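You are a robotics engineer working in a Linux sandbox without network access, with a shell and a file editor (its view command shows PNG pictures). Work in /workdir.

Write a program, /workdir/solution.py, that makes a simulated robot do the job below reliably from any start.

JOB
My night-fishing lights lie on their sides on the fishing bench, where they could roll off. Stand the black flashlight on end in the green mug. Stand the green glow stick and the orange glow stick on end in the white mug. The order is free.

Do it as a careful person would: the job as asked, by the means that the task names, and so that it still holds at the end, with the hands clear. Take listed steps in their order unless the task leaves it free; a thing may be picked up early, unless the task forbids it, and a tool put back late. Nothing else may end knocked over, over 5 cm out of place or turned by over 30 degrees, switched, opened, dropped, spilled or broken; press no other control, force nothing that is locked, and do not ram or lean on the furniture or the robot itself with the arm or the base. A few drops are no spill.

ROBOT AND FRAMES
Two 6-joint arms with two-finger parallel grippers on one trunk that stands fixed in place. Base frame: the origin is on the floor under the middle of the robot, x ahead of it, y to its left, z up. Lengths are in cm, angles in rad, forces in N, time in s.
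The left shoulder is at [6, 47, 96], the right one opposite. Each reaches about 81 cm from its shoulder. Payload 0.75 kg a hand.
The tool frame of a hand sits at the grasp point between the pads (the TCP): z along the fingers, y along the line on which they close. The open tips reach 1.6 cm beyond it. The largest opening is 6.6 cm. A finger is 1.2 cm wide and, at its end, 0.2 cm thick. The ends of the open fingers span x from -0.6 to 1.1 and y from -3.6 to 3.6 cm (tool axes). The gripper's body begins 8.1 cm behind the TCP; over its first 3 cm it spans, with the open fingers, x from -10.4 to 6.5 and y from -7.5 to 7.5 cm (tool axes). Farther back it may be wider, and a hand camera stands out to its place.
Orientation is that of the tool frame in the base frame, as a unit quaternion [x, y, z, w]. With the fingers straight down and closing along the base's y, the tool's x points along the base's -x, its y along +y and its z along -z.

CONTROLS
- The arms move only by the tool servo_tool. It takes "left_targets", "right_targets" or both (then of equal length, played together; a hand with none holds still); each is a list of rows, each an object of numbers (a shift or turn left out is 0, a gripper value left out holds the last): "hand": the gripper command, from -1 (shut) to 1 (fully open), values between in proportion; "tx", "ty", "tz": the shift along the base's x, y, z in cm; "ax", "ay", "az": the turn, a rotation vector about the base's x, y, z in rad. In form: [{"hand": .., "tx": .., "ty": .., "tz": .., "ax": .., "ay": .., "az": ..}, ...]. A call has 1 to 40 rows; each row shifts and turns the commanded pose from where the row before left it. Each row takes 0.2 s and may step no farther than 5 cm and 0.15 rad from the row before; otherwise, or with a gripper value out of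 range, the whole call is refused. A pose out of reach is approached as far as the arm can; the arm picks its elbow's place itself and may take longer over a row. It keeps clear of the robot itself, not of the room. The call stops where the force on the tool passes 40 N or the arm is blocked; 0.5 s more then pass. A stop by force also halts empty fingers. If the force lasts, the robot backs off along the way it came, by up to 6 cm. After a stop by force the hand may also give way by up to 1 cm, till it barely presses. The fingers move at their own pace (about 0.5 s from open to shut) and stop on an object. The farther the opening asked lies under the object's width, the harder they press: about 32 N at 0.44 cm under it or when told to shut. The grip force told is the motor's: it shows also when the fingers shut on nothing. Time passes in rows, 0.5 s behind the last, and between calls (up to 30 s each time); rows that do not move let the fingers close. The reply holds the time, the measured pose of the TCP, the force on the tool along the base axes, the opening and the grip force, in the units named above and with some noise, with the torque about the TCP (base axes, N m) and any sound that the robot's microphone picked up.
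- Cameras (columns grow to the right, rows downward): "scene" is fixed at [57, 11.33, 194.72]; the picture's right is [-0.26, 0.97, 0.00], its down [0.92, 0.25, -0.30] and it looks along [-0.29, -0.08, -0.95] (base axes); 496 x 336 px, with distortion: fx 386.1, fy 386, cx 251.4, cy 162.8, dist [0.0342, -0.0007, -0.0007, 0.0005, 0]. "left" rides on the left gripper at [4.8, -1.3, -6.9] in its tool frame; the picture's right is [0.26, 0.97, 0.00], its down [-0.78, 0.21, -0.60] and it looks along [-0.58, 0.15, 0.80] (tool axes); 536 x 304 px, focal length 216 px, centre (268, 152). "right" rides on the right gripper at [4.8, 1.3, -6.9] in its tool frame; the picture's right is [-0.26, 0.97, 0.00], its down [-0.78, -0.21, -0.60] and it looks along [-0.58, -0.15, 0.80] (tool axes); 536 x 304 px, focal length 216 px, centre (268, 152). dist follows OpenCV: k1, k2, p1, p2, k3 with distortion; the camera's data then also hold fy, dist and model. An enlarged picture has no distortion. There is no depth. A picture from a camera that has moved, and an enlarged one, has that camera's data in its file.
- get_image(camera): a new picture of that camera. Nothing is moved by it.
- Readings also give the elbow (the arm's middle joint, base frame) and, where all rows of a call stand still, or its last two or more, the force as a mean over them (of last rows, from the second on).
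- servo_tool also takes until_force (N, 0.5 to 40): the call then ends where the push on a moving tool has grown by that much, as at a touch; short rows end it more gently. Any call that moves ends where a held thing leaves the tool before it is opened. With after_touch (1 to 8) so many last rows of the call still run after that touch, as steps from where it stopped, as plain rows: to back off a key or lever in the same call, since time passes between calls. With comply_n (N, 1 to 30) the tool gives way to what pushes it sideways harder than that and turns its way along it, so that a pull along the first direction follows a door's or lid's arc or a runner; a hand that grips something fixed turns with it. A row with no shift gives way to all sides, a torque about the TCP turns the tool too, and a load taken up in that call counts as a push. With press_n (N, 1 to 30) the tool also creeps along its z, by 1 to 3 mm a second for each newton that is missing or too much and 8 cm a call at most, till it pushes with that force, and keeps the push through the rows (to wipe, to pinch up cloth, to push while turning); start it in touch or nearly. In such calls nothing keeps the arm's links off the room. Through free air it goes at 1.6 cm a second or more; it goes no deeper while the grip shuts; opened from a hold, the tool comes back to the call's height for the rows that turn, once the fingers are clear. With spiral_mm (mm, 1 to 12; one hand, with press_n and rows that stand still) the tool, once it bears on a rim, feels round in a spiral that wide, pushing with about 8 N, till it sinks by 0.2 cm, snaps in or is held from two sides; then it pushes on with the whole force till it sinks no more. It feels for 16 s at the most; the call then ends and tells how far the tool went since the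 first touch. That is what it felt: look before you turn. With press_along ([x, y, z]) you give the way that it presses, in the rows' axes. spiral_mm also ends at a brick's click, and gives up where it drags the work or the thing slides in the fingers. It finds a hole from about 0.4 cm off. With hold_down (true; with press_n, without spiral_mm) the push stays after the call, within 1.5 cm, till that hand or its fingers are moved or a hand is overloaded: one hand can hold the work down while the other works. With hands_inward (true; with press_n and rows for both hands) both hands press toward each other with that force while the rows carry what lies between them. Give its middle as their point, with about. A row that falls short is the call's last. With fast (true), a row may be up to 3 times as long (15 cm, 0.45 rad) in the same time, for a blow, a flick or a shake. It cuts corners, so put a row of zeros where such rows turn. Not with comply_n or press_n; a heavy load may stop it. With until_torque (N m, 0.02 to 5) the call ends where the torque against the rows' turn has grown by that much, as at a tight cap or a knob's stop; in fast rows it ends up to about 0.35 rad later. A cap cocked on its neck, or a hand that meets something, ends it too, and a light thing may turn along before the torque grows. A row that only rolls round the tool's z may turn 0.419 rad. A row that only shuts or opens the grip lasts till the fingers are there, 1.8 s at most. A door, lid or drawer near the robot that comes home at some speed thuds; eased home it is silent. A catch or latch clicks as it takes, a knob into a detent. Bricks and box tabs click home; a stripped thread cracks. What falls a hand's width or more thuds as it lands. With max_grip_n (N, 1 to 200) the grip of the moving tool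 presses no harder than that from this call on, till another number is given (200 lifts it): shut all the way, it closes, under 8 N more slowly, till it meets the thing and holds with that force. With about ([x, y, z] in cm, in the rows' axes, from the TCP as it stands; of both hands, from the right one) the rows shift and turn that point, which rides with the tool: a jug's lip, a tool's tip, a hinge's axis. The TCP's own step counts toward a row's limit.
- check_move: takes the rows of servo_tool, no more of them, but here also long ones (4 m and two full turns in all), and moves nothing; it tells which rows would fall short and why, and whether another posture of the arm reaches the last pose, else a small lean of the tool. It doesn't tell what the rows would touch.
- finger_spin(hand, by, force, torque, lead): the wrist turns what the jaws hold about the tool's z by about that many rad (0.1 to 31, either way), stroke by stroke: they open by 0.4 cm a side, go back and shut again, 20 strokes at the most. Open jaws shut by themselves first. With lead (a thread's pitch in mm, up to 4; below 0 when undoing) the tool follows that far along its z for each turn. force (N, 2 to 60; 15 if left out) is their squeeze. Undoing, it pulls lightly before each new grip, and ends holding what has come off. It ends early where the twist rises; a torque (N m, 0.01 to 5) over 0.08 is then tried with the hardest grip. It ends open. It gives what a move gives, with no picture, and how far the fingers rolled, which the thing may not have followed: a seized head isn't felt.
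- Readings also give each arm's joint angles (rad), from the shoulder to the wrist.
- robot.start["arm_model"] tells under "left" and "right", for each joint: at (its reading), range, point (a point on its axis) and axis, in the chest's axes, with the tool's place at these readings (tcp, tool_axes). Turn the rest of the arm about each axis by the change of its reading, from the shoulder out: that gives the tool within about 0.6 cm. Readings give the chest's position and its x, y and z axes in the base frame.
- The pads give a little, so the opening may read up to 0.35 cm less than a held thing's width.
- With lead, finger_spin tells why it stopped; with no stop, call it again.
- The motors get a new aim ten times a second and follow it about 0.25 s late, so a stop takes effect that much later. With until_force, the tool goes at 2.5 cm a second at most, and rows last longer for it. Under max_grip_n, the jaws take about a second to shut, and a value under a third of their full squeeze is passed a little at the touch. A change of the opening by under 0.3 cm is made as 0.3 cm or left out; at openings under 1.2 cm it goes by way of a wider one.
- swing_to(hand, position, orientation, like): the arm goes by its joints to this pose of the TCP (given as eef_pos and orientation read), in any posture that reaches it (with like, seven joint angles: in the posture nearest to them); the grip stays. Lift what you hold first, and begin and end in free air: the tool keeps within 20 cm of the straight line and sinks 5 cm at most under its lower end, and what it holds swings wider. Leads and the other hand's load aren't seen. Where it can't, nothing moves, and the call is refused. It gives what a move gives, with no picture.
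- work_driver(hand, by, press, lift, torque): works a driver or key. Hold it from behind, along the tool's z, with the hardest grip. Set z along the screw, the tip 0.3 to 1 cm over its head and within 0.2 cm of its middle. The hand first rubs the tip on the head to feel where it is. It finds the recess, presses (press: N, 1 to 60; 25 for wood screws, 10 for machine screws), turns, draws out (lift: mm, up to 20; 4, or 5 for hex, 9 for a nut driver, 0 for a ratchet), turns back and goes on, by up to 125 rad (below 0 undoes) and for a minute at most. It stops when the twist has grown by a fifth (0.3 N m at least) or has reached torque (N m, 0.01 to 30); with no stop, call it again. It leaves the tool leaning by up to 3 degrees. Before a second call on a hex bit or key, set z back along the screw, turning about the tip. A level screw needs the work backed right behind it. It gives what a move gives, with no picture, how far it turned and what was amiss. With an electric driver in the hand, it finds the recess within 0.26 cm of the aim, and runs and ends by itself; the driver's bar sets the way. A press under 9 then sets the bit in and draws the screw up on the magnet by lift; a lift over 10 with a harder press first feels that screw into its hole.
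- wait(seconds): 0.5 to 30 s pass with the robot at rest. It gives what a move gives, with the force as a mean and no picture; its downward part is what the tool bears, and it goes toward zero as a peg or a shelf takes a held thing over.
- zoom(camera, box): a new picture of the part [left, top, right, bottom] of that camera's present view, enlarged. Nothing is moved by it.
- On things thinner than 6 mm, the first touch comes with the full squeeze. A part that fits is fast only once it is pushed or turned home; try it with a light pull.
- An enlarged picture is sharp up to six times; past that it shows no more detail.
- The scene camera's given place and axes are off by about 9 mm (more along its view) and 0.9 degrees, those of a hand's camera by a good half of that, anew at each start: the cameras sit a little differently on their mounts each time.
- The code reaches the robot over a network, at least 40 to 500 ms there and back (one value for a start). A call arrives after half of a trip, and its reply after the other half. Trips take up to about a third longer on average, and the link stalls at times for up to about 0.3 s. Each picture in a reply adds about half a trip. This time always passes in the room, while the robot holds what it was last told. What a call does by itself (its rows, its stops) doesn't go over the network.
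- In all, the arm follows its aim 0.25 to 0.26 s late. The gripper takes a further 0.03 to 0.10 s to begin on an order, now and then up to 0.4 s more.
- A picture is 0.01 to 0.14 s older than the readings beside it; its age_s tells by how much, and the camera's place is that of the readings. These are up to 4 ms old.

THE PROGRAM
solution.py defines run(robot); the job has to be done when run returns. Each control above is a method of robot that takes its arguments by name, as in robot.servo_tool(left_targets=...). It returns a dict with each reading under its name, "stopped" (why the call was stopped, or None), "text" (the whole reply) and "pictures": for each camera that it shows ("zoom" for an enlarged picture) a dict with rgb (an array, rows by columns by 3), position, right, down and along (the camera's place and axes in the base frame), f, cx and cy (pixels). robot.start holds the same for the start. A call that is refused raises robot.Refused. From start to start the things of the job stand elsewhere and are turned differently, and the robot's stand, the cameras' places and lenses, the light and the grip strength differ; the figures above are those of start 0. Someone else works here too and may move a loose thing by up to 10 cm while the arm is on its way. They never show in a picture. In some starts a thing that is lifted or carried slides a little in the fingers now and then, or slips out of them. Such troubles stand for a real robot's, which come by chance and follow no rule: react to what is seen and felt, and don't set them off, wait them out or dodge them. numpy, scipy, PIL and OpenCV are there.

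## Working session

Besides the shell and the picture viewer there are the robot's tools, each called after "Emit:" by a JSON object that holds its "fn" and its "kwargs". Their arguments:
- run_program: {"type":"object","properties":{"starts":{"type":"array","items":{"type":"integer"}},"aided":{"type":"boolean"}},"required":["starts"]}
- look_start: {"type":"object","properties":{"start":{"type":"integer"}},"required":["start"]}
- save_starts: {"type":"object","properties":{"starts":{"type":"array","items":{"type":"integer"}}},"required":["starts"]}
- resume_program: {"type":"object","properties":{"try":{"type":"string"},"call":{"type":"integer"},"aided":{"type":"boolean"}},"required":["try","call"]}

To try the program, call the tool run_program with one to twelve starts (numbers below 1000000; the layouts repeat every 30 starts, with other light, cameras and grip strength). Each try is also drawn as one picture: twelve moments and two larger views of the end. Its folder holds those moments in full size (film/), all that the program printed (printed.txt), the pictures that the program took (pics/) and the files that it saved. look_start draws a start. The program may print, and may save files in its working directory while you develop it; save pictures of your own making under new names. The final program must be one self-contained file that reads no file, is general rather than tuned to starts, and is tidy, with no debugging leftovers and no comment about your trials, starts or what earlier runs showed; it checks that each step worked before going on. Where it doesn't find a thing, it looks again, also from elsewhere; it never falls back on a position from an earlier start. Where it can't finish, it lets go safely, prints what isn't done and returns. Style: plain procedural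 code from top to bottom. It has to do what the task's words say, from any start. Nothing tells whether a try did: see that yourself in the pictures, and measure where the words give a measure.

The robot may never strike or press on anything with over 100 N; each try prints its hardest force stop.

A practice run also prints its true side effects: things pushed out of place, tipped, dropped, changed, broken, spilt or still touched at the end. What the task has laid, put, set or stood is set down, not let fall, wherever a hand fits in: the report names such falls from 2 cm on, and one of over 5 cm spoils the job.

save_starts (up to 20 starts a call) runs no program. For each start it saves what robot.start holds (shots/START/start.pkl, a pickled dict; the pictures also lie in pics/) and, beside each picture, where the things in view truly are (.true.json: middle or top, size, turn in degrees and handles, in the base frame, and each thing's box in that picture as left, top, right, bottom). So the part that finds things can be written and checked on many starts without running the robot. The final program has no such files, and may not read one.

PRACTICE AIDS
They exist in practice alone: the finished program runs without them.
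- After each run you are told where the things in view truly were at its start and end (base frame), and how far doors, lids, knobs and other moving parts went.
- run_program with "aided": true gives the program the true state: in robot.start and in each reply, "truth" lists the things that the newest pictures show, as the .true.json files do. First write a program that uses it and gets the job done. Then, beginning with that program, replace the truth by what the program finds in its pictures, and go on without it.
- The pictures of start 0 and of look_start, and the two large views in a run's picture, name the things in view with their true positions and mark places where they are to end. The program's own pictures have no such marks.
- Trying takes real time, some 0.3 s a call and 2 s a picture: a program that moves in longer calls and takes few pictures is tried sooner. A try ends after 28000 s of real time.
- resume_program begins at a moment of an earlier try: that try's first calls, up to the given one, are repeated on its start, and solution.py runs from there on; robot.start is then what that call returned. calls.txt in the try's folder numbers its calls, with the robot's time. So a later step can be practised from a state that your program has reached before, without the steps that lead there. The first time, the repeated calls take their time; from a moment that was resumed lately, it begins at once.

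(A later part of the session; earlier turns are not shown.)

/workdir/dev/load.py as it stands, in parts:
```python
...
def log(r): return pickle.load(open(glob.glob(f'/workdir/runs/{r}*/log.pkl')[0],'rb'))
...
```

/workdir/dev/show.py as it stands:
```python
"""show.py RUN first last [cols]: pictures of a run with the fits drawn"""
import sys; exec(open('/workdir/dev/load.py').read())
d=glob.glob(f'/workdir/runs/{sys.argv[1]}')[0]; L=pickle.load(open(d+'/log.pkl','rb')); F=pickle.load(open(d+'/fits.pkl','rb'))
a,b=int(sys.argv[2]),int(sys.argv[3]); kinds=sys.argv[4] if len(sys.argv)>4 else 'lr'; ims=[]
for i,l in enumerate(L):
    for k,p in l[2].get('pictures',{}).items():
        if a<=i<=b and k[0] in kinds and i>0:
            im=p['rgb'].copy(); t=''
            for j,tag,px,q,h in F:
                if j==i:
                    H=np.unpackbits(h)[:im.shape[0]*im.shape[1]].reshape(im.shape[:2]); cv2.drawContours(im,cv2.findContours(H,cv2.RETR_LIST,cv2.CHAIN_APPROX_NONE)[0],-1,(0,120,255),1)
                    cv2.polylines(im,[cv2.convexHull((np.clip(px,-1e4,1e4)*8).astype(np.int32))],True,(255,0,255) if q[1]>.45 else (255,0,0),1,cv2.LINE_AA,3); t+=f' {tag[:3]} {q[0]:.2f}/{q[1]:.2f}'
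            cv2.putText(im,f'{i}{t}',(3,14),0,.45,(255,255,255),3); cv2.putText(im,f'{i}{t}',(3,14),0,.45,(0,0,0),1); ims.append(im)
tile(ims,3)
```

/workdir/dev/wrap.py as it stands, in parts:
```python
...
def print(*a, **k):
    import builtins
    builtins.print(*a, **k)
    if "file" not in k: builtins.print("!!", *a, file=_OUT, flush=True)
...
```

Emit:
{"fn": "run_program", "kwargs": {"starts": [2,3,5,7,8,9,10,11,12,19,23,27], "aided": true}}

```text
start 2: the program ran to its end; ended at 283 s after 172 calls; force stops 0; side effects: none; picture: runs/017_start2/film.png
truly, at the start (base frame, cm): flashlight middle [36.9, -29.2, 90.0], turned 98.0 degrees; mug middle [47.8, -31.8, 92.7], turned 18.0 degrees; glow stick middle [46.0, -16.4, 88.7], turned 36.0 degrees; mug middle [50.8, 4.0, 92.7], turned -64.0 degrees; glow stick middle [54.1, 17.6, 88.7], turned 170.0 degrees; aerator switch middle [49.4, 32.5, 98.5], turned to -0.0 degrees (shut 0.0, open 50.0); minnow pail middle [63.1, 32.0, 96.0], turned -90.0 degrees; morel mushroom middle [47.3, -46.8, 89.3], turned 164.0 degrees; ice maker start button middle [62.1, -26.0, 94.0], slid to -0.0 (shut 0.0, open 0.4); morel mushroom middle [47.2, -51.9, 89.3], turned 172.0 degrees
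truly, at the end (base frame, cm): flashlight middle [45.3, -32.5, 93.7], turned 27.0 degrees; mug middle [47.3, -31.5, 92.7], turned 19.0 degrees; glow stick middle [48.6, 6.0, 95.7], turned -100.0 degrees; mug middle [50.8, 4.0, 92.7], turned -64.0 degrees; glow stick middle [51.5, 5.6, 95.7], turned -47.0 degrees; aerator switch middle [49.4, 32.5, 98.5], turned to -0.0 degrees (shut 0.0, open 50.0); morel mushroom middle [47.3, -46.8, 89.3], turned 164.0 degrees; morel mushroom middle [47.2, -51.9, 89.3], turned 172.0 degrees; minnow pail middle [63.1, 32.0, 96.0], turned -90.0 degrees; morel mushroom middle [58.3, -47.2, 89.3], turned -163.0 degrees; morel mushroom middle [58.2, -42.1, 89.3], turned -176.0 degrees; morel mushroom middle [58.2, -51.9, 89.3], turned 172.0 degrees
truly, parts that move: aerator switch turns from 0 (shut) to 50 (open) degrees: -0 at the start, -0 to -0 on the way, -0 at the end; ice maker start button slides from 0 (shut) to 4 (open) mm: -0 at the start, -0 to -0 on the way, -0 at the end; dehydrator door turns from 0 (shut) to 120 (open) degrees: 0 at the start, 0 to 0 on the way, 0 at the end; ice maker lid turns from 0 (shut) to 100 (open) degrees: -0 at the start, -0 to -0 on the way, -0 at the end; scale hook slides from 0 (shut) to 35 (open) mm: -0 at the start, -0 to -0 on the way, -0 at the end; camp cabinet top drawer slides from 0 (shut) to 392 (open) mm: 0 at the start, 0 to 0 on the way, 0 at the end; camp cabinet third drawer slides from 0 (shut) to 392 (open) mm: 0 at the start, 0 to 0 on the way, 0 at the end
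   STOPPED 79 stopped in row 7 (right hand): the held thing left the tool; the commanded pose is now the measured one
The flashlight is not in the fingers.
The flashlight stands in the green mug.
The green stick stands in the white mug.
The orange stick stands in the white mug.

start 3: the program ran to its end; ended at 308 s after 196 calls; force stops 0; side effects: none; picture: runs/017_start3/film.png
truly, at the start (base frame, cm): flashlight middle [32.3, -20.6, 90.0], turned 83.0 degrees; mug middle [46.7, -14.1, 92.7], turned 1.0 degrees; glow stick middle [36.4, -2.2, 88.7], turned -140.0 degrees; mug middle [45.2, 13.6, 92.7], turned -2.0 degrees; glow stick middle [38.2, 27.9, 88.7], turned 72.0 degrees; ice maker start button middle [57.1, -16.0, 94.0], slid to -0.0 (shut 0.0, open 0.4); morel mushroom middle [42.3, -36.8, 89.3], turned 164.0 degrees; aerator switch middle [44.4, 42.5, 98.5], turned to -0.0 degrees (shut 0.0, open 50.0); ice maker lid middle [67.7, -9.8, 109.4], turned to -0.0 degrees (shut 0.0, open 100.0); morel mushroom middle [53.3, -32.1, 89.3], turned -176.0 degrees; morel mushroom middle [42.2, -41.9, 89.3], turned 172.0 degrees
truly, at the end (base frame, cm): flashlight middle [44.7, -14.1, 93.7], turned -161.0 degrees; mug middle [46.7, -14.2, 92.7], turned 0.0 degrees; glow stick middle [45.6, 14.0, 95.7], turned 12.0 degrees; mug middle [45.2, 13.6, 92.7], turned -2.0 degrees; glow stick middle [42.2, 13.2, 95.7], turned 156.0 degrees; aerator switch middle [44.4, 42.5, 98.5], turned to -0.0 degrees (shut 0.0, open 50.0); ice maker lid middle [67.7, -9.8, 109.4], turned to -0.0 degrees (shut 0.0, open 100.0); minnow pail middle [58.1, 42.0, 96.0], turned -90.0 degrees; ice maker start button middle [57.1, -16.0,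 94.0], slid to -0.0 (shut 0.0, open 0.4); ice maker middle [68.0, -9.8, 98.2], turned -90.0 degrees; morel mushroom middle [53.3, -32.1, 89.3], turned -176.0 degrees; morel mushroom middle [42.3, -36.8, 89.3], turned 164.0 degrees; morel mushroom middle [42.2, -41.9, 89.3], turned 172.0 degrees
truly, parts that move: ice maker start button slides from 0 (shut) to 4 (open) mm: -0 at the start, -0 to -0 on the way, -0 at the end; aerator switch turns from 0 (shut) to 50 (open) degrees: -0 at the start, -0 to -0 on the way, -0 at the end; ice maker lid turns from 0 (shut) to 100 (open) degrees: -0 at the start, -0 to -0 on the way, -0 at the end; dehydrator door turns from 0 (shut) to 120 (open) degrees: 0 at the start, 0 to 0 on the way, 0 at the end; camp cabinet third drawer slides from 0 (shut) to 392 (open) mm: 0 at the start, 0 to 0 on the way, 0 at the end; camp cabinet top drawer slides from 0 (shut) to 392 (open) mm: 0 at the start, 0 to 0 on the way, 0 at the end
   STOPPED 70 stopped in row 5 (right hand): the held thing left the tool; the commanded pose is now the measured one
The green stick is not in the fingers.
   STOPPED 94 stopped in row 9 (right hand): the held thing left the tool; the commanded pose is now the measured one
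The green stick is not in the fingers.
The flashlight stands in the green mug.
The green stick stands in the white mug.
The orange stick stands in the white mug.

start 5: the program ran to its end; ended at 271 s after 165 calls; force stops 0; side effects: none; picture: runs/017_start5/film.png
truly, at the start (base frame, cm): flashlight middle [32.5, -43.3, 90.0], turned -95.0 degrees; mug middle [44.2, -23.0, 92.7], turned 180.0 degrees; glow stick middle [34.0, -20.8, 88.7], turned 99.0 degrees; mug middle [42.2, 5.4, 92.7], turned 23.0 degrees; glow stick middle [37.2, 16.6, 88.7], turned -22.0 degrees; aerator switch middle [44.4, 37.5, 98.5], turned to -0.0 degrees (shut 0.0, open 50.0); morel mushroom middle [42.3, -41.8, 89.3], turned 164.0 degrees; minnow pail middle [58.1, 37.0, 96.0], turned -90.0 degrees; morel mushroom middle [42.2, -46.9, 89.3], turned 172.0 degrees; ice maker start button middle [57.1, -21.0, 94.0], slid to -0.0 (shut 0.0, open 0.4); morel mushroom middle [53.3, -37.1, 89.3], turned -176.0 degrees; morel mushroom middle [53.3, -42.2, 89.3], turned -163.0 degrees; ice maker lid middle [67.7, -14.8, 109.4], turned to -0.0 degrees (shut 0.0, open 100.0); morel mushroom middle [53.3, -46.9, 89.3], turned 172.0 degrees
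truly, at the end (base frame, cm): flashlight middle [45.8, -23.5, 93.7], turned -154.0 degrees; mug middle [44.2, -23.0, 92.7], turned 180.0 degrees; glow stick middle [38.3, 5.6, 95.7], turned 162.0 degrees; mug middle [42.2, 5.4, 92.7], turned 23.0 degrees; glow stick middle [41.9, 5.9, 95.7], turned -123.0 degrees; aerator switch middle [44.4, 37.5, 98.5], turned to -0.0 degrees (shut 0.0, open 50.0); minnow pail middle [58.1, 37.0, 96.0], turned -90.0 degrees; morel mushroom middle [42.3, -41.8, 89.3], turned 164.0 degrees; morel mushroom middle [42.2, -46.9, 89.3], turned 172.0 degrees; morel mushroom middle [53.3, -37.1, 89.3], turned -176.0 degrees; morel mushroom middle [53.3, -42.2, 89.3], turned -163.0 degrees; morel mushroom middle [53.3, -46.9, 89.3], turned 172.0 degrees; ice maker start button middle [57.1, -21.0, 94.0], slid to -0.0 (shut 0.0, open 0.4); ice maker lid middle [67.7, -14.8, 109.4], turned to -0.0 degrees (shut 0.0, open 100.0); dehydrator door middle [52.0, -75.4, 103.2], turned to 0.0 degrees (shut 0.0, open 120.0); ice maker middle [68.0, -14.8, 98.2], turned -90.0 degrees
truly, parts that move: aerator switch turns from 0 (shut) to 50 (open) degrees: -0 at the start, -0 to -0 on the way, -0 at the end; ice maker start button slides from 0 (shut) to 4 (open) mm: -0 at the start, -0 to -0 on the way, -0 at the end; ice maker lid turns from 0 (shut) to 100 (open) degrees: -0 at the start, -0 to -0 on the way, -0 at the end; dehydrator door turns from 0 (shut) to 120 (open) degrees: 0 at the start, 0 to 0 on the way, 0 at the end; dehydrator lower tray slides from 0 (shut) to 220 (open) mm: 0 at the start, 0 to 0 on the way, 0 at the end; camp cabinet third drawer slides from 0 (shut) to 392 (open) mm: 0 at the start, 0 to 0 on the way, 0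 at the end; camp cabinet top drawer slides from 0 (shut) to 392 (open) mm: 0 at the start, 0 to 0 on the way, 0 at the end
The flashlight stands in the green mug.
The green stick stands in the white mug.
The orange stick stands in the white mug.

start 7: the program ran to its end; ended at 280 s after 176 calls; force stops 0; side effects: none; picture: runs/017_start7/film.png
truly, at the start (base frame, cm): flashlight middle [38.0, -25.8, 90.0], turned -81.0 degrees; mug middle [50.0, -25.7, 92.7], turned -122.0 degrees; glow stick middle [40.4, -11.8, 88.7], turned 93.0 degrees; mug middle [48.6, 7.0, 92.7], turned 15.0 degrees; glow stick middle [44.7, 21.9, 88.7], turned -163.0 degrees; aerator switch middle [49.4, 37.5, 98.5], turned to -0.0 degrees (shut 0.0, open 50.0); minnow pail middle [63.1, 37.0, 96.0], turned -90.0 degrees; ice maker start button middle [62.1, -21.0, 94.0], slid to -0.0 (shut 0.0, open 0.4); morel mushroom middle [47.3, -41.8, 89.3], turned 164.0 degrees; morel mushroom middle [47.2, -46.9, 89.3], turned 172.0 degrees; morel mushroom middle [58.2, -37.1, 89.3], turned -176.0 degrees; ice maker lid middle [72.7, -14.8, 109.4], turned to -0.0 degrees (shut 0.0, open 100.0)
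truly, at the end (base frame, cm): flashlight middle [50.7, -24.1, 93.7], turned -112.0 degrees; mug middle [50.0, -25.4, 92.7], turned -125.0 degrees; glow stick middle [45.0, 6.9, 95.7], turned 23.0 degrees; mug middle [48.6, 7.0, 92.7], turned 15.0 degrees; glow stick middle [48.9, 6.7, 95.7], turned 29.0 degrees; aerator switch middle [49.4, 37.5, 98.5], turned to -0.0 degrees (shut 0.0, open 50.0); morel mushroom middle [47.2, -46.9, 89.3], turned 172.0 degrees; morel mushroom middle [47.3, -41.8, 89.3], turned 164.0 degrees; minnow pail middle [63.1, 37.0, 96.0], turned -90.0 degrees; morel mushroom middle [58.2, -46.9, 89.3], turned 172.0 degrees; morel mushroom middle [58.3, -42.2, 89.3], turned -163.0 degrees; morel mushroom middle [58.2, -37.1, 89.3], turned -176.0 degrees; dehydrator door middle [57.0, -75.4, 103.2], turned to 0.0 degrees (shut 0.0, open 120.0)
truly, parts that move: aerator switch turns from 0 (shut) to 50 (open) degrees: -0 at the start, -0 to -0 on the way, -0 at the end; ice maker start button slides from 0 (shut) to 4 (open) mm: -0 at the start, -0 to -0 on the way, -0 at the end; ice maker lid turns from 0 (shut) to 100 (open) degrees: -0 at the start, -0 to -0 on the way, -0 at the end; dehydrator door turns from 0 (shut) to 120 (open) degrees: 0 at the start, 0 to 0 on the way, 0 at the end; scale hook slides from 0 (shut) to 35 (open) mm: -0 at the start, -0 to -0 on the way, -0 at the end
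The flashlight is not where it was.
The flashlight stands in the green mug.
The green stick stands in the white mug.
The orange stick stands in the white mug.

start 8: the program ran to its end; ended at 329 s after 184 calls; force stops 0; side effects: none; picture: runs/017_start8/film.png
truly, at the start (base frame, cm): flashlight middle [49.9, -32.3, 90.0], turned -171.0 degrees; mug middle [54.2, -23.0, 92.7], turned 180.0 degrees; glow stick middle [53.5, -10.2, 88.7], turned 63.0 degrees; mug middle [57.4, 11.0, 92.7], turned -7.0 degrees; glow stick middle [45.3, 13.5, 88.7], turned -94.0 degrees; aerator switch middle [54.4, 37.5, 98.5], turned to -0.0 degrees (shut 0.0, open 50.0); dehydrator door middle [62.0, -75.4, 103.2], turned to 0.0 degrees (shut 0.0, open 120.0); minnow pail middle [68.1, 37.0, 96.0], turned -90.0 degrees; morel mushroom middle [52.2, -46.9, 89.3], turned 172.0 degrees
truly, at the end (base frame, cm): flashlight middle [56.1, -23.8, 93.7], turned -146.0 degrees; mug middle [54.2, -23.0, 92.7], turned 180.0 degrees; glow stick middle [53.8, 11.3, 95.7], turned 28.0 degrees; mug middle [57.4, 11.0, 92.7], turned -7.0 degrees; glow stick middle [58.0, 11.3, 95.7], turned -177.0 degrees; aerator switch middle [54.4, 37.5, 98.5], turned to -0.0 degrees (shut 0.0, open 50.0); morel mushroom middle [52.2, -46.9, 89.3], turned 172.0 degrees; morel mushroom middle [52.3, -41.8, 89.3], turned 164.0 degrees; minnow pail middle [68.1, 37.0, 96.0], turned -90.0 degrees; morel mushroom middle [63.3, -46.9, 89.3], turned 172.0 degrees; morel mushroom middle [63.3, -42.2, 89.3], turned -163.0 degrees; dehydrator door middle [62.0, -75.4, 103.2], turned to 0.0 degrees (shut 0.0, open 120.0)
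truly, parts that move: aerator switch turns from 0 (shut) to 50 (open) degrees: -0 at the start, -0 to -0 on the way, -0 at the end; dehydrator door turns from 0 (shut) to 120 (open) degrees: 0 at the start, 0 to 0 on the way, 0 at the end; ice maker lid turns from 0 (shut) to 100 (open) degrees: -0 at the start, -0 to -0 on the way, -0 at the end; camp cabinet top drawer slides from 0 (shut) to 392 (open) mm: 0 at the start, 0 to 0 on the way, 0 at the end; ice maker start button slides from 0 (shut) to 4 (open) mm: -0 at the start, -0 to -0 on the way, -0 at the end; scale hook slides from 0 (shut) to 35 (open) mm: -0 at the start, -0 to -0 on the way, -0 at the end; camp cabinet third drawer slides from 0 (shut) to 392 (open) mm: 0 at the start, 0 to 0 on the way, 0 at the end
The green mug doesn't show below the flashlight.
   STOPPED 124 stopped in row 10 (right hand): the held thing left the tool; the commanded pose is now the measured one
The green stick is not in the fingers.
The flashlight stands in the green mug.
The green stick stands in the white mug.
The orange stick stands in the white mug.

start 9: the program ran to its end; ended at 408 s after 204 calls; force stops 0; side effects: none; picture: runs/017_start9/film.png
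truly, at the start (base frame, cm): flashlight middle [37.7, -14.9, 90.0], turned 178.0 degrees; mug middle [44.1, -2.8, 92.7], turned -8.0 degrees; glow stick middle [44.5, 6.2, 88.7], turned -176.0 degrees; mug middle [44.5, 23.7, 92.7], turned 60.0 degrees; glow stick middle [34.2, 24.0, 88.7], turned -75.0 degrees; morel mushroom middle [42.3, -26.8, 89.3], turned 164.0 degrees; ice maker start button middle [57.1, -6.0, 94.0], slid to -0.0 (shut 0.0, open 0.4); morel mushroom middle [42.2, -31.9, 89.3], turned 172.0 degrees; morel mushroom middle [53.3, -22.1, 89.3], turned -176.0 degrees; aerator switch middle [44.4, 52.5, 98.5], turned to -0.0 degrees (shut 0.0, open 50.0); morel mushroom middle [53.3, -27.2, 89.3], turned -163.0 degrees; ice maker lid middle [67.7, 0.2, 109.4], turned to -0.0 degrees (shut 0.0, open 100.0); morel mushroom middle [53.3, -31.9, 89.3], turned 172.0 degrees
truly, at the end (base frame, cm): flashlight middle [42.0, -3.1, 93.7], turned -1.0 degrees; mug middle [43.7, -3.0, 92.7], turned -7.0 degrees; glow stick middle [42.0, 22.2, 95.7], turned 167.0 degrees; mug middle [44.5, 23.7, 92.7], turned 60.0 degrees; glow stick middle [45.1, 22.3, 95.7], turned -102.0 degrees; aerator switch middle [44.4, 52.5, 98.5], turned to -0.0 degrees (shut 0.0, open 50.0); dehydrator door middle [52.0, -60.4, 103.2], turned to 0.0 degrees (shut 0.0, open 120.0); minnow pail middle [58.1, 52.0, 96.0], turned -90.0 degrees; morel mushroom middle [42.2, -31.9, 89.3], turned 172.0 degrees; morel mushroom middle [42.3, -26.8, 89.3], turned 164.0 degrees; food dehydrator middle [69.3, -60.0, 106.7], turned -90.0 degrees; dehydrator upper tray middle [70.4, -60.0, 104.3], slid to 0.0 (shut 0.0, open 22.0)
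truly, parts that move: ice maker start button slides from 0 (shut) to 4 (open) mm: -0 at the start, -0 to -0 on the way, -0 at the end; aerator switch turns from 0 (shut) to 50 (open) degrees: -0 at the start, -0 to -0 on the way, -0 at the end; ice maker lid turns from 0 (shut) to 100 (open) degrees: -0 at the start, -0 to -0 on the way, -0 at the end; dehydrator door turns from 0 (shut) to 120 (open) degrees: 0 at the start, 0 to 0 on the way, 0 at the end; dehydrator upper tray slides from 0 (shut) to 220 (open) mm: 0 at the start, 0 to 0 on the way, 0 at the end; camp cabinet top drawer slides from 0 (shut) to 392 (open) mm: 0 at the start, 0 to 0 on the way, 0 at the end; dehydrator dial turns from 0 (shut) to 160 (open) degrees: 0 at the start, 0 to 0 on the way, 0 at the end; camp cabinet third drawer slides from 0 (shut) to 392 (open) mm: 0 at the start, 0 to 0 on the way, 0 at the end
The flashlight is not where it was.
The flashlight stands in the green mug.
The green stick stands in the white mug.
The orange stick stands in the white mug.

start 10: the program ran to its end; ended at 285 s after 172 calls; force stops 0; side effects: none; picture: runs/017_start10/film.png
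truly, at the start (base frame, cm): flashlight middle [33.6, -26.2, 90.0], turned -95.0 degrees; mug middle [41.7, -13.5, 92.7], turned 27.0 degrees; glow stick middle [45.9, -3.2, 88.7], turned -15.0 degrees; mug middle [43.0, 12.7, 92.7], turned -99.0 degrees; glow stick middle [38.2, 28.5, 88.7], turned -108.0 degrees; ice maker start button middle [57.1, -16.0, 94.0], slid to -0.0 (shut 0.0, open 0.4); aerator switch middle [44.4, 42.5, 98.5], turned to -0.0 degrees (shut 0.0, open 50.0); morel mushroom middle [42.3, -36.8, 89.3], turned 164.0 degrees; ice maker lid middle [67.7, -9.8, 109.4], turned to -0.0 degrees (shut 0.0, open 100.0); morel mushroom middle [53.2, -32.1, 89.3], turned -176.0 degrees; morel mushroom middle [42.2, -41.9, 89.3], turned 172.0 degrees
truly, at the end (base frame, cm): flashlight middle [39.9, -14.2, 93.7], turned 49.0 degrees; mug middle [41.7, -13.5, 92.7], turned 27.0 degrees; glow stick middle [44.9, 14.4, 95.7], turned 99.0 degrees; mug middle [43.0, 12.7, 92.7], turned -99.0 degrees; glow stick middle [42.2, 14.2, 95.7], turned -5.0 degrees; aerator switch middle [44.4, 42.5, 98.5], turned to -0.0 degrees (shut 0.0, open 50.0); morel mushroom middle [42.2, -41.9, 89.3], turned 172.0 degrees; morel mushroom middle [42.3, -36.8, 89.3], turned 164.0 degrees; minnow pail middle [58.1, 42.0, 96.0], turned -90.0 degrees; dehydrator door middle [52.0, -70.4, 103.2], turned to 0.0 degrees (shut 0.0, open 120.0); morel mushroom middle [53.2, -41.9, 89.3], turned 172.0 degrees; morel mushroom middle [53.3, -37.2, 89.3], turned -163.0 degrees; morel mushroom middle [53.2, -32.1, 89.3], turned -176.0 degrees
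truly, parts that move: ice maker start button slides from 0 (shut) to 4 (open) mm: -0 at the start, -0 to -0 on the way, -0 at the end; aerator switch turns from 0 (shut) to 50 (open) degrees: -0 at the start, -0 to -0 on the way, -0 at the end; ice maker lid turns from 0 (shut) to 100 (open) degrees: -0 at the start, -0 to -0 on the way, -0 at the end; dehydrator door turns from 0 (shut) to 120 (open) degrees: 0 at the start, 0 to 0 on the way, 0 at the end; camp cabinet third drawer slides from 0 (shut) to 392 (open) mm: 0 at the start, 0 to 0 on the way, 0 at the end; scale hook slides from 0 (shut) to 35 (open) mm: -0 at the start, -0 to -0 on the way, -0 at the end
The orange stick is not in the fingers.
The flashlight stands in the green mug.
The green stick stands in the white mug.
The orange stick stands in the white mug.

start 11: the program ran to its end; ended at 200 s after 147 calls; force stops 0; side effects: none; picture: runs/017_start11/film.png
truly, at the start (base frame, cm): flashlight middle [43.4, -34.0, 90.0], turned -178.0 degrees; mug middle [49.2, -23.0, 92.7], turned 180.0 degrees; glow stick middle [50.4, -15.4, 88.7], turned -1.0 degrees; mug middle [41.5, 7.4, 92.7], turned -86.0 degrees; glow stick middle [50.0, 19.2, 88.7], turned 173.0 degrees; aerator switch middle [49.4, 37.5, 98.5], turned to -0.0 degrees (shut 0.0, open 50.0); minnow pail middle [63.1, 37.0, 96.0], turned -90.0 degrees; ice maker start button middle [62.1, -21.0, 94.0], slid to -0.0 (shut 0.0, open 0.4); morel mushroom middle [47.3, -41.8, 89.3], turned 164.0 degrees; morel mushroom middle [47.2, -46.9, 89.3], turned 172.0 degrees; morel mushroom middle [58.3, -37.1, 89.3], turned -176.0 degrees; ice maker lid middle [72.7, -14.8, 109.4], turned to -0.0 degrees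 (shut 0.0, open 100.0)
truly, at the end (base frame, cm): flashlight middle [51.1, -23.5, 93.7], turned -142.0 degrees; mug middle [49.0, -22.9, 92.7], turned -177.0 degrees; glow stick middle [43.0, 9.2, 95.7], turned 110.0 degrees; mug middle [41.5, 7.4, 92.7], turned -86.0 degrees; glow stick middle [39.5, 8.8, 95.7], turned 64.0 degrees; aerator switch middle [49.4, 37.5, 98.5], turned to -0.0 degrees (shut 0.0, open 50.0); morel mushroom middle [47.2, -46.9, 89.3], turned 172.0 degrees; morel mushroom middle [47.3, -41.8, 89.3], turned 164.0 degrees; minnow pail middle [63.1, 37.0, 96.0], turned -90.0 degrees; morel mushroom middle [58.3, -46.9, 89.3], turned 172.0 degrees; morel mushroom middle [58.3, -42.2, 89.3], turned -163.0 degrees; morel mushroom middle [58.3, -37.1, 89.3], turned -176.0 degrees; dehydrator door middle [57.0, -75.4, 103.2], turned to 0.0 degrees (shut 0.0, open 120.0)
truly, parts that move: aerator switch turns from 0 (shut) to 50 (open) degrees: -0 at the start, -0 to -0 on the way, -0 at the end; ice maker start button slides from 0 (shut) to 4 (open) mm: -0 at the start, -0 to -0 on the way, -0 at the end; ice maker lid turns from 0 (shut) to 100 (open) degrees: -0 at the start, -0 to -0 on the way, -0 at the end; dehydrator door turns from 0 (shut) to 120 (open) degrees: 0 at the start, 0 to 0 on the way, 0 at the end; camp cabinet third drawer slides from 0 (shut) to 392 (open) mm: 0 at the start, 0 to 0 on the way, 0 at the end; scale hook slides from 0 (shut) to 35 (open) mm: -0 at the start, -0 to -0 on the way, -0 at the end
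The flashlight stands in the green mug.
The green stick stands in the white mug.
The orange stick stands in the white mug.

start 12: the program ran to its end; ended at 395 s after 234 calls; force stops 0; side effects: none; picture: runs/017_start12/film.png
truly, at the start (base frame, cm): flashlight middle [38.0, -31.5, 90.0], turned -82.0 degrees; mug middle [49.6, -23.4, 92.7], turned 4.0 degrees; glow stick middle [40.4, -12.5, 88.7], turned 137.0 degrees; mug middle [43.4, 3.2, 92.7], turned -117.0 degrees; glow stick middle [39.9, 18.3, 88.7], turned 73.0 degrees; aerator switch middle [49.4, 37.5, 98.5], turned to -0.0 degrees (shut 0.0, open 50.0); minnow pail middle [63.1, 37.0, 96.0], turned -90.0 degrees; morel mushroom middle [47.3, -41.8, 89.3], turned 164.0 degrees; morel mushroom middle [47.2, -46.9, 89.3], turned 172.0 degrees; ice maker start button middle [62.1, -21.0, 94.0], slid to -0.0 (shut 0.0, open 0.4); morel mushroom middle [58.2, -37.1, 89.3], turned -176.0 degrees
truly, at the end (base frame, cm): flashlight middle [47.5, -23.9, 93.7], turned 17.0 degrees; mug middle [49.3, -24.0, 92.7], turned 0.0 degrees; glow stick middle [46.0, 5.1, 95.7], turned -98.0 degrees; mug middle [43.4, 3.2, 92.7], turned -117.0 degrees; glow stick middle [43.5, 4.4, 95.7], turned 127.0 degrees; aerator switch middle [49.4, 37.5, 98.5], turned to -0.0 degrees (shut 0.0, open 50.0); morel mushroom middle [47.2, -46.9, 89.3], turned 172.0 degrees; morel mushroom middle [47.3, -41.8, 89.3], turned 164.0 degrees; minnow pail middle [63.1, 37.0, 96.0], turned -90.0 degrees; morel mushroom middle [58.2, -46.9, 89.3], turned 172.0 degrees; morel mushroom middle [58.3, -42.2, 89.3], turned -163.0 degrees; dehydrator door middle [57.0, -75.4, 103.2], turned to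 0.0 degrees (shut 0.0, open 120.0); morel mushroom middle [58.2, -37.1, 89.3], turned -176.0 degrees
truly, parts that move: aerator switch turns from 0 (shut) to 50 (open) degrees: -0 at the start, -0 to -0 on the way, -0 at the end; ice maker start button slides from 0 (shut) to 4 (open) mm: -0 at the start, -0 to -0 on the way, -0 at the end; dehydrator door turns from 0 (shut) to 120 (open) degrees: 0 at the start, 0 to 0 on the way, 0 at the end; ice maker lid turns from 0 (shut) to 100 (open) degrees: -0 at the start, -0 to -0 on the way, -0 at the end; camp cabinet third drawer slides from 0 (shut) to 392 (open) mm: 0 at the start, 0 to 0 on the way, 0 at the end; camp cabinet top drawer slides from 0 (shut) to 392 (open) mm: 0 at the start, 0 to 0 on the way, 0 at the end
The white mug doesn't show below the orange stick.
The white mug doesn't show below the orange stick.
The flashlight stands in the green mug.
The green stick stands in the white mug.
The orange stick stands in the white mug.

start 19: the program ran to its end; ended at 209 s after 142 calls; force stops 0; side effects: none; picture: runs/017_start19/film.png
truly, at the start (base frame, cm): flashlight middle [33.6, -20.2, 90.0], turned -83.0 degrees; mug middle [45.8, -7.6, 92.7], turned 61.0 degrees; glow stick middle [43.5, 5.4, 88.7], turned 168.0 degrees; mug middle [42.1, 21.6, 92.7], turned -61.0 degrees; glow stick middle [43.6, 33.4, 88.7], turned -169.0 degrees; morel mushroom middle [42.3, -26.8, 89.3], turned 164.0 degrees; ice maker start button middle [57.1, -6.0, 94.0], slid to -0.0 (shut 0.0, open 0.4); morel mushroom middle [42.2, -31.9, 89.3], turned 172.0 degrees; morel mushroom middle [53.3, -22.1, 89.3], turned -176.0 degrees; aerator switch middle [44.4, 52.5, 98.5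], turned to -0.0 degrees (shut 0.0, open 50.0); morel mushroom middle [53.3, -27.2, 89.3], turned -163.0 degrees; ice maker lid middle [67.7, 0.2, 109.4], turned to -0.0 degrees (shut 0.0, open 100.0); morel mushroom middle [53.3, -31.9, 89.3], turned 172.0 degrees
truly, at the end (base frame, cm): flashlight middle [44.6, -8.9, 93.7], turned 85.0 degrees; mug middle [45.7, -7.6, 92.7], turned 61.0 degrees; glow stick middle [42.7, 23.5, 95.7], turned -48.0 degrees; mug middle [42.1, 21.6, 92.7], turned -61.0 degrees; glow stick middle [39.3, 22.5, 95.7], turned -23.0 degrees; aerator switch middle [44.4, 52.5, 98.5], turned to -0.0 degrees (shut 0.0, open 50.0); dehydrator door middle [52.0, -60.4, 103.2], turned to 0.0 degrees (shut 0.0, open 120.0); minnow pail middle [58.1, 52.0, 96.0], turned -90.0 degrees; morel mushroom middle [42.2, -31.9, 89.3], turned 172.0 degrees; morel mushroom middle [42.3, -26.8, 89.3], turned 164.0 degrees; food dehydrator middle [69.3, -60.0, 106.7], turned -90.0 degrees; dehydrator upper tray middle [70.4, -60.0, 104.3], slid to 0.0 (shut 0.0, open 22.0)
truly, parts that move: ice maker start button slides from 0 (shut) to 4 (open) mm: -0 at the start, -0 to -0 on the way, -0 at the end; aerator switch turns from 0 (shut) to 50 (open) degrees: -0 at the start, -0 to -0 on the way, -0 at the end; ice maker lid turns from 0 (shut) to 100 (open) degrees: -0 at the start, -0 to -0 on the way, -0 at the end; dehydrator door turns from 0 (shut) to 120 (open) degrees: 0 at the start, 0 to 0 on the way, 0 at the end; dehydrator upper tray slides from 0 (shut) to 220 (open) mm: 0 at the start, 0 to 0 on the way, 0 at the end; dehydrator lower tray slides from 0 (shut) to 220 (open) mm: 0 at the start, 0 to 0 on the way, 0 at the end
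The flashlight stands in the green mug.
The green stick stands in the white mug.
The orange stick stands in the white mug.

start 23: the program ran to its end; ended at 272 s after 173 calls; force stops 0; side effects: none; picture: runs/017_start23/film.png
truly, at the start (base frame, cm): flashlight middle [35.8, -33.2, 90.0], turned 79.0 degrees; mug middle [48.2, -25.2, 92.7], turned 24.0 degrees; glow stick middle [35.4, -14.3, 88.7], turned 169.0 degrees; mug middle [38.4, 8.3, 92.7], turned 179.0 degrees; glow stick middle [40.9, 17.4, 88.7], turned -2.0 degrees; aerator switch middle [44.4, 32.5, 98.5], turned to -0.0 degrees (shut 0.0, open 50.0); ice maker start button middle [57.1, -26.0, 94.0], slid to -0.0 (shut 0.0, open 0.4); morel mushroom middle [42.3, -46.8, 89.3], turned 164.0 degrees; minnow pail middle [58.1, 32.0, 96.0], turned -90.0 degrees; morel mushroom middle [53.2, -42.1, 89.3], turned -176.0 degrees; morel mushroom middle [42.2, -51.9, 89.3], turned 172.0 degrees; ice maker lid middle [67.7, -19.8, 109.4], turned to -0.0 degrees (shut 0.0, open 100.0); morel mushroom middle [53.3, -47.2, 89.3], turned -163.0 degrees; morel mushroom middle [53.2, -51.9, 89.3], turned 172.0 degrees; ice maker middle [68.0, -19.8, 98.2], turned -90.0 degrees
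truly, at the end (base frame, cm): flashlight middle [46.4, -26.0, 93.7], turned -139.0 degrees; mug middle [48.2, -25.2, 92.7], turned 24.0 degrees; glow stick middle [41.9, 8.0, 95.7], turned -168.0 degrees; mug middle [38.4, 8.3, 92.7], turned 179.0 degrees; glow stick middle [38.4, 8.6, 95.7], turned -149.0 degrees; aerator switch middle [44.4, 32.5, 98.5], turned to -0.0 degrees (shut 0.0, open 50.0); morel mushroom middle [42.3, -46.8, 89.3], turned 164.0 degrees; morel mushroom middle [42.2, -51.9, 89.3], turned 172.0 degrees; minnow pail middle [58.1, 32.0, 96.0], turned -90.0 degrees; morel mushroom middle [53.3, -47.2, 89.3], turned -163.0 degrees; morel mushroom middle [53.2, -42.1, 89.3], turned -176.0 degrees; morel mushroom middle [53.2, -51.9, 89.3], turned 172.0 degrees; ice maker start button middle [57.1, -26.0, 94.0], slid to -0.0 (shut 0.0, open 0.4); dehydrator door middle [52.0, -80.4, 103.2], turned to 0.0 degrees (shut 0.0, open 120.0)
truly, parts that move: aerator switch turns from 0 (shut) to 50 (open) degrees: -0 at the start, -0 to -0 on the way, -0 at the end; ice maker start button slides from 0 (shut) to 4 (open) mm: -0 at the start, -0 to -0 on the way, -0 at the end; ice maker lid turns from 0 (shut) to 100 (open) degrees: -0 at the start, -0 to -0 on the way, -0 at the end; dehydrator door turns from 0 (shut) to 120 (open) degrees: 0 at the start, 0 to 0 on the way, 0 at the end; camp cabinet top drawer slides from 0 (shut) to 392 (open) mm: 0 at the start, 0 to 0 on the way, 0 at the end; camp cabinet third drawer slides from 0 (shut) to 392 (open) mm: 0 at the start, 0 to 0 on the way, 0 at the end; scale hook slides from 0 (shut) to 35 (open) mm: -0 at the start, -0 to -0 on the way, -0 at the end
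   STOPPED 25 stopped in row 5 (right hand): the held thing left the tool; the commanded pose is now the measured one
The flashlight is not in the fingers.
The flashlight has slid in the fingers.
The flashlight stands in the green mug.
The green stick stands in the white mug.
The orange stick stands in the white mug.

start 27: the program ran to its end; ended at 523 s after 275 calls; force stops 0; side effects: glow stick on the floor; picture: runs/017_start27/film.png
truly, at the start (base frame, cm): flashlight middle [38.2, -16.9, 90.0], turned -109.0 degrees; mug middle [49.2, -23.0, 92.7], turned 180.0 degrees; glow stick middle [49.1, -10.6, 88.7], turned -41.0 degrees; mug middle [43.2, 2.8, 92.7], turned -145.0 degrees; glow stick middle [41.3, 16.5, 88.7], turned 170.0 degrees; aerator switch middle [49.4, 37.5, 98.5], turned to -0.0 degrees (shut 0.0, open 50.0); morel mushroom middle [47.3, -41.8, 89.3], turned 164.0 degrees; ice maker start button middle [62.1, -21.0, 94.0], slid to -0.0 (shut 0.0, open 0.4); morel mushroom middle [47.2, -46.9, 89.3], turned 172.0 degrees; morel mushroom middle [58.2, -37.1, 89.3], turned -176.0 degrees; ice maker lid middle [72.7, -14.8, 109.4], turned to -0.0 degrees (shut 0.0, open 100.0)
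truly, at the end (base frame, cm): flashlight middle [51.3, -23.0, 93.7], turned -160.0 degrees; mug middle [49.3, -23.0, 92.7], turned -179.0 degrees; glow stick middle [46.6, 3.9, 95.7], turned -16.0 degrees; mug middle [43.2, 2.8, 92.7], turned -145.0 degrees; glow stick middle [-4.8, 56.7, 0.7], turned 126.0 degrees; aerator switch middle [49.4, 37.5, 98.5], turned to -0.0 degrees (shut 0.0, open 50.0); morel mushroom middle [47.2, -46.9, 89.3], turned 172.0 degrees; morel mushroom middle [47.3, -41.8, 89.3], turned 164.0 degrees; minnow pail middle [63.1, 37.0, 96.0], turned -90.0 degrees; morel mushroom middle [58.2, -46.9, 89.3], turned 172.0 degrees; morel mushroom middle [58.3, -42.2, 89.3], turned -163.0 degrees; morel mushroom middle [58.2, -37.1, 89.3], turned -176.0 degrees; dehydrator door middle [57.0, -75.4, 103.2], turned to 0.0 degrees (shut 0.0, open 120.0)
truly, parts that move: aerator switch turns from 0 (shut) to 50 (open) degrees: -0 at the start, -0 to -0 on the way, -0 at the end; ice maker start button slides from 0 (shut) to 4 (open) mm: -0 at the start, -0 to -0 on the way, -0 at the end; ice maker lid turns from 0 (shut) to 100 (open) degrees: -0 at the start, -0 to -0 on the way, -0 at the end; dehydrator door turns from 0 (shut) to 120 (open) degrees: 0 at the start, 0 to 0 on the way, 0 at the end; camp cabinet top drawer slides from 0 (shut) to 392 (open) mm: 0 at the start, 0 to 0 on the way, 0 at the end; camp cabinet third drawer slides from 0 (shut) to 392 (open) mm: 0 at the start, 0 to 0 on the way, 0 at the end
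The orange stick is not in the fingers.
   STOPPED 28 stopped in row 1 (left hand): the held thing left the tool; the commanded pose is now the measured one
   STOPPED 71 stopped in row 7 (right hand): the held thing left the tool; the commanded pose is now the measured one
The flashlight is not in the fingers.
The flashlight stands in the green mug.
The green stick stands in the white mug.
Not done: the orange stick does not stand in the white mug.
```

```bash
cd /workdir; awk -F'[][]' '($2>=10 && $2<=40) || /^!!/' runs/017_start27/dev.txt | cut -c1-200 | head -44; cat dev/t_slip.py; python dev/show.py '017_start27' 12 32 lr
```

```text
[10] fit_mug: mug [ 50.99 -22.85  97.8 ] z[-0.04  0.    1.  ] q [0.66 0.66]
[10] fit_mug: mug [ 51.03 -22.86  97.77] z[-0.04 -0.    1.  ] q [0.67 0.67]
[10] fit_mug: mug [ 58.8  -12.6   97.47] z[0. 0. 1.] q [0.02 0.02]
[10] fit_mug: mug [ 60.01 -24.56  97.45] z[0. 0. 1.] q [0.11 0.11]
[10] locate_mug: [ 50.64 -22.9   97.59] twist [-0.85  1.91 -0.02]
[11] swing: True [ 29.87 -47.02 116.5 ] q [-0.   -0.35  1.57  0.    1.91  0.  ]
[11] calibrate_scene: True [ 0.56 -1.75  0.  ] [np.float64(0.99), np.float64(0.99)]
[11] plan_next: orange stick left direct True slant 60 inset 3.0 y [0. 1. 0.] score 5.0
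[12] set_fingers: 4.0 -> 4.02 at [ 29.68  47.51 116.35] F [4.6, -0.5, 2.9] play [ 4. 16. 10.  4.  4.  4.]
[13] swing: True [ 26.51  18.32 100.07] q [ 1.2  -0.17  2.06 -0.53  1.05  1.24]
[14] fit_light: orange stick [39.01 17.57 87.99] z[ 0.99 -0.08 -0.12] q [0.99 0.99]
[15] go_to: True [29.82 18.35 94.9 ] err [ 0.18  0.08 -0.01] 0.5 misses [0.2]
[16] fit_light: orange stick [39.66 17.8  88.21] z[ 0.99 -0.07 -0.1 ] q [0.99 0.99]
[17] go_to: True [33.14 18.26 92.  ] err [ 0.03 -0.24  0.2 ] 0.1 misses [0.31]
[18] fit_light: orange stick [40.21 17.72 88.27] z[ 0.99 -0.06 -0.08] q [1. 1.]
[19] go_to: True [35.08 18.03 90.39] err [ 0.01  0.08 -0.01] 0.4 misses [0.08]
[20] set_fingers: 2.7 -> 2.69 at [35.16 18.11 90.39] F [-9.3, 9.2, 1.2] play [ 4.   16.    6.76  4.    4.    4.  ]
[25] touch_down: z-nominal [2.5, 0.68, 0.69, 0.03, -0.06, -0.07, -0.08, -0.04] Fz [3.9, 8.6, 10.1, -3.1]
[26] set_fingers: 0.0 -> 1.44 at [36.19 17.92 89.66] F [-0.9, 1.6, -3.1] play [ 4.   16.    6.76  4.    4.    4.07]
!! The orange stick is not in the fingers.
!!    STOPPED 28 stopped in row 1 (left hand): the held thing left the tool; the commanded pose is now the measured one
[28] swing: False [ 36.26  17.62 102.38] q [ 0.95  0.    1.78 -0.45  1.07  1.06]
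[30] swing: True [ 30.36  47.27 117.02] q [-0.04 -0.32  1.52  0.04  1.94  0.  ]
[37] survey: {'green mug': ([ 50.64, -22.9 ,  97.5 ]), 'white mug': ([44.23,  3.45, 97.5 ]), 'flashlight': ([ 37.9 , -16.92,  89.9 ]), 'green stick': ([ 48.6 , -10.52,  88.7 ])}[]
[38] swing: True [ 40.19 -34.77 108.62] q [0.34 0.03 1.45 0.01 1.68 0.33]
[39] fit_light: orange stick [48.94 -9.3  88.7 ] z[-0.68  0.73  0.  ] q [0. 0.]
[39] fit_light: orange stick [52.63 -9.11 88.7 ] z[-0.89  0.45  0.  ] q [0. 0.]
[39] fit_light: orange stick [47.42 -6.7  88.7 ] z[-0.39  0.92  0.  ] q [0. 0.]
[40] swing: True [ 29.73 -46.93 116.28] q [ 0.   -0.35  1.58  0.    1.9   0.01]
!!    STOPPED 71 stopped in row 7 (right hand): the held thing left the tool; the commanded pose is now the measured one
!! The flashlight is not in the fingers.
!! The flashlight stands in the green mug.
!! The green stick stands in the white mug.
!! Not done: the orange stick does not stand in the white mug.
"""per pick: touch-down lag, width, in-hand pose history"""
import sys,re,glob
for d in sorted(glob.glob(f'/workdir/runs/{sys.argv[1]}')):
    print(d[14:])
    for blk in re.split(r'(?=\[\d+\] plan_next)',open(d+'/dev.txt').read())[1:]:
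        m=re.match(r'\[(\d+)\] plan_next: (\w+).*? (left|right) direct (\w+) slant (\d+) inset ([\d.]+)',blk)
        t=re.search(r'touch_down: z-nominal \[([^\]]*)\]',blk); w=re.search(r'set_fingers: 0.0 -> ([\d.]+)',blk)
        if not w: continue
        H=[(round(float(a.split()[0]),1),round(float(a.split()[2]),1),int(s)) for a,s in re.findall(r'see_held: \w+ tip in light \[([^\]]*)\] slant (\d+)',blk)]
        H2=[h for k,h in enumerate(H) if k==0 or abs(h[0]-H[k-1][0])>.25 or abs(h[1]-H[k-1][1])>.4 or abs(h[2]-H[k-1][2])>5]
        print('  ',m[1],m[2][:5],m[3][0],m[5],m[6],'td',t[1].split(', ')[-3:],'w',w[1],H2[:5],'LEFT' if 'left the tool' in blk else '','EMPTY' if 'not in the fingers' in blk else '')
```

View /workdir/dev/v.png

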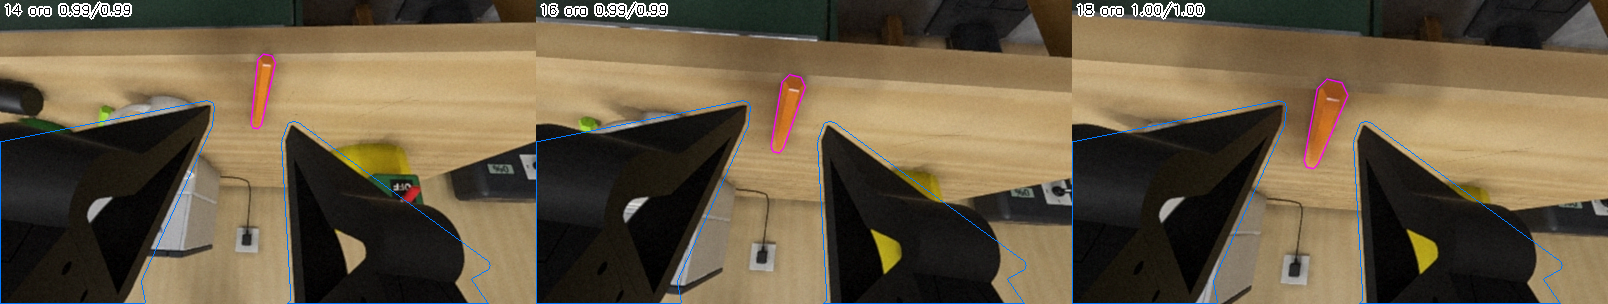

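```bash
cd /workdir && cat dev/t_drops.py; python dev/t_drops.py '01[012567]*'; python - <<'EOF'
exec(open('/workdir/dev/load.py').read())
L=log('017_start27')
for i in range(25,31):
    o=L[i][2]; print(i,L[i][0],len(L[i][1].get('left_targets',[])),o['t'],o['left_eef_pos'],o['left_width'],o['left_grasp_force'],o['stopped'],[t for t in o['text'].split('\n') if 'sound' in t.lower() or 'thud' in t.lower()])
EOF
```

```text
import sys; exec(open('/workdir/dev/load.py').read())
for d in sorted(glob.glob(f'/workdir/runs/{sys.argv[1]}')):
    try: L=pickle.load(open(d+'/log.pkl','rb'))
    except Exception: continue
    def lights(r): return [t for t in r['truth'] if t['name'] in ('glow stick','flashlight')]
    for i,(n,k,r) in enumerate(L):
        if 'left the tool' in (r.get('stopped') or ''):
            h='right' if 'right_targets' in k else 'left'
            sc=[j for j,l in enumerate(L) if l[1].get('camera')=='scene' and l[0]=='get_image' and 'truth' in l[2]]
            if not sc: continue
            a=lights(L[max(j for j in sc if j<i)][2]); b=lights(L[min(j for j in sc if j>i)][2])
            f=lambda A,B:[(t['name'][0],t['centre'],t['yaw']) for t in A if all(np.linalg.norm(np.subtract(t['centre'],u['centre']))>.15 for u in B)]
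            print(d[14:],i,r['stopped'][11:17],r[h+'_eef_pos'],f(a,b),'->',f(b,a))
010_start4 79 row 10 [45.82, -41.64, 104.37] [('f', [43.4, -38.3, 89.8], -65.0)] -> [('f', [48.5, -42.2, 89.8], -46.0)]
010_start6 122 row 8  [44.08, 28.15, 98.99] [('g', [45.2, 24.2, 88.7], -67.0)] -> [('g', [45.2, 24.9, 88.7], -67.0)]
011_start4 111 row 10 [43.47, -11.71, 103.18] [('g', [46.8, -15.1, 88.7], -50.0)] -> [('g', [44.6, -10.3, 88.7], -42.0)]
012_start17 163 row 15 [47.3, 11.02, 120.22] [('g', [51.0, 9.2, 95.7], 133.0), ('g', [54.0, 17.4, 88.7], -7.0)] -> [('g', [50.2, 11.4, 95.5], 123.0), ('g', [50.8, 8.9, 95.0], 153.0)]
012_start20 40 row 7  [49.61, 21.49, 98.29] [('g', [53.4, 18.5, 88.7], 136.0)] -> [('g', [50.0, 16.3, 88.7], 141.0)]
012_start20 195 row 11 [41.81, 19.36, 104.05] [('g', [45.7, 21.8, 88.7], -158.0)] -> [('g', [31.0, 32.0, 0.7], 52.0)]
012_start21 69 row 5  [36.66, -23.64, 96.0] [('f', [38.2, -20.4, 90.0], 53.0)] -> [('f', [37.9, -20.2, 89.8], 55.0)]
012_start24 117 row 3  [41.9, 21.49, 91.94] [] -> []
012_start24 221 row 7  [42.42, 21.39, 97.97] [('g', [46.0, 24.1, 88.7], -136.0)] -> [('g', [45.2, 24.1, 88.7], -145.0)]
015_start17 24 row 7  [48.41, -34.39, 97.88] [('f', [51.9, -33.8, 90.0], -6.0)] -> [('f', [51.5, -32.9, 89.8], -14.0)]
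015_start17 44 row 6  [48.32, -33.23, 96.49] [('f', [51.5, -32.9, 89.8], -14.0)] -> [('f', [51.4, -33.2, 89.8], -15.0)]
015_start17 112 row 10 [45.93, -15.42, 102.82] [('g', [45.3, -11.5, 88.7], -86.0)] -> [('g', [47.0, -12.7, 88.7], -81.0)]
015_start17 136 row 6  [47.2, -16.72, 96.65] [('g', [47.0, -12.7, 88.7], -81.0)] -> [('g', [47.8, -12.7, 88.7], -81.0)]
015_start18 29 row 7  [42.37, 5.64, 97.64] [('g', [46.7, 5.5, 88.7], -11.0)] -> [('g', [45.6, 3.8, 88.7], -12.0)]
015_start18 59 row 1  [49.39, 41.36, 103.05] [('g', [52.9, 38.8, 88.7], 152.0)] -> [('g', [49.4, 41.8, 88.7], 154.0)]
015_start20 178 row 12 [44.02, 16.96, 106.55] [('g', [47.4, 15.9, 88.7], 161.0)] -> [('g', [48.3, 20.6, 88.7], -166.0)]
015_start20 201 row 7  [45.08, 19.39, 97.63] [('g', [48.3, 20.6, 88.7], -166.0)] -> [('g', [47.5, 21.6, 88.7], -167.0)]
015_start25 71 row 7  [42.52, -33.45, 97.7] [('f', [45.7, -33.1, 90.0], 1.0)] -> [('f', [45.2, -33.2, 89.8], -5.0)]
015_start25 93 row 18 [41.26, -25.88, 108.91] [('f', [45.2, -33.2, 89.8], -5.0)] -> [('f', [43.2, -27.6, 89.8], 108.0)]
015_start25 115 row 7  [44.79, -30.56, 98.5] [('f', [43.2, -27.6, 89.8], 108.0)] -> [('f', [43.4, -27.9, 89.8], 111.0)]
016_start1 69 row 5  [35.84, 32.72, 95.62] [('g', [40.6, 24.9, 88.7], 121.0)] -> [('g', [37.9, 29.6, 88.7], 120.0)]
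016_start20 75 row 6  [37.1, -5.17, 94.31] [('g', [37.2, -9.0, 88.7], 91.0)] -> [('g', [36.5, -9.1, 88.7], 90.0)]
016_start26 41 row 9  [45.31, -36.88, 102.27] [('f', [43.9, -33.8, 89.8], -72.0)] -> [('f', [43.4, -37.3, 89.8], -71.0)]
016_start29 76 row 11 [52.14, -12.11, 101.92] [('g', [56.0, -10.9, 88.7], 13.0)] -> [('g', [47.3, -9.0, 88.7], 28.0)]
017_start2 79 row 7  [35.71, -26.59, 97.69] [('f', [36.9, -29.2, 90.0], 98.0)] -> [('f', [36.8, -28.8, 89.8], 103.0)]
017_start23 25 row 5  [35.69, -36.47, 95.98] [('f', [35.8, -33.2, 90.0], 79.0)] -> [('f', [36.4, -33.4, 89.8], 76.0)]
017_start27 28 row 1  [36.26, 17.62, 102.38] [('g', [41.3, 16.5, 88.7], 170.0)] -> [('g', [-4.8, 56.7, 0.7], 126.0)]
017_start27 71 row 7  [37.28, -20.26, 97.85] [('f', [38.2, -16.9, 90.0], -109.0)] -> [('f', [37.8, -17.5, 89.8], -110.0)]
017_start3 70 row 5  [33.5, -5.14, 94.89] [('g', [36.4, -2.2, 88.7], -140.0)] -> [('g', [36.3, -2.0, 88.7], -142.0)]
017_start3 94 row 9  [34.43, -4.17, 99.53] [('g', [36.3, -2.0, 88.7], -142.0)] -> [('g', [35.9, -2.8, 88.7], -136.0)]
017_start8 124 row 10 [51.79, -13.54, 102.42] [('g', [53.5, -10.2, 88.7], 63.0)] -> [('g', [50.5, -9.6, 88.7], 40.0)]
25 servo_tool 3 38.6 [36.18, 17.83, 89.66] 2.73 0.2 None []
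26 servo_tool 1 39.7 [36.19, 17.92, 89.66] 1.44 33.2 None []
27 servo_tool 10 42.4 [36.34, 17.6, 102.35] 0.08 0.0 None []
28 servo_tool 22 43.3 [36.26, 17.62, 102.38] 0.0 24.1 stopped in row 1 (left hand): the held thing left the tool; the commanded pose is now the measured one ['heard: thud, thud, thud']
29 servo_tool 4 44.8 [34.87, 17.39, 108.72] 0.0 25.1 None []
30 servo_tool 21 49.7 [30.36, 47.27, 117.02] 0.0 24.8 None []
```

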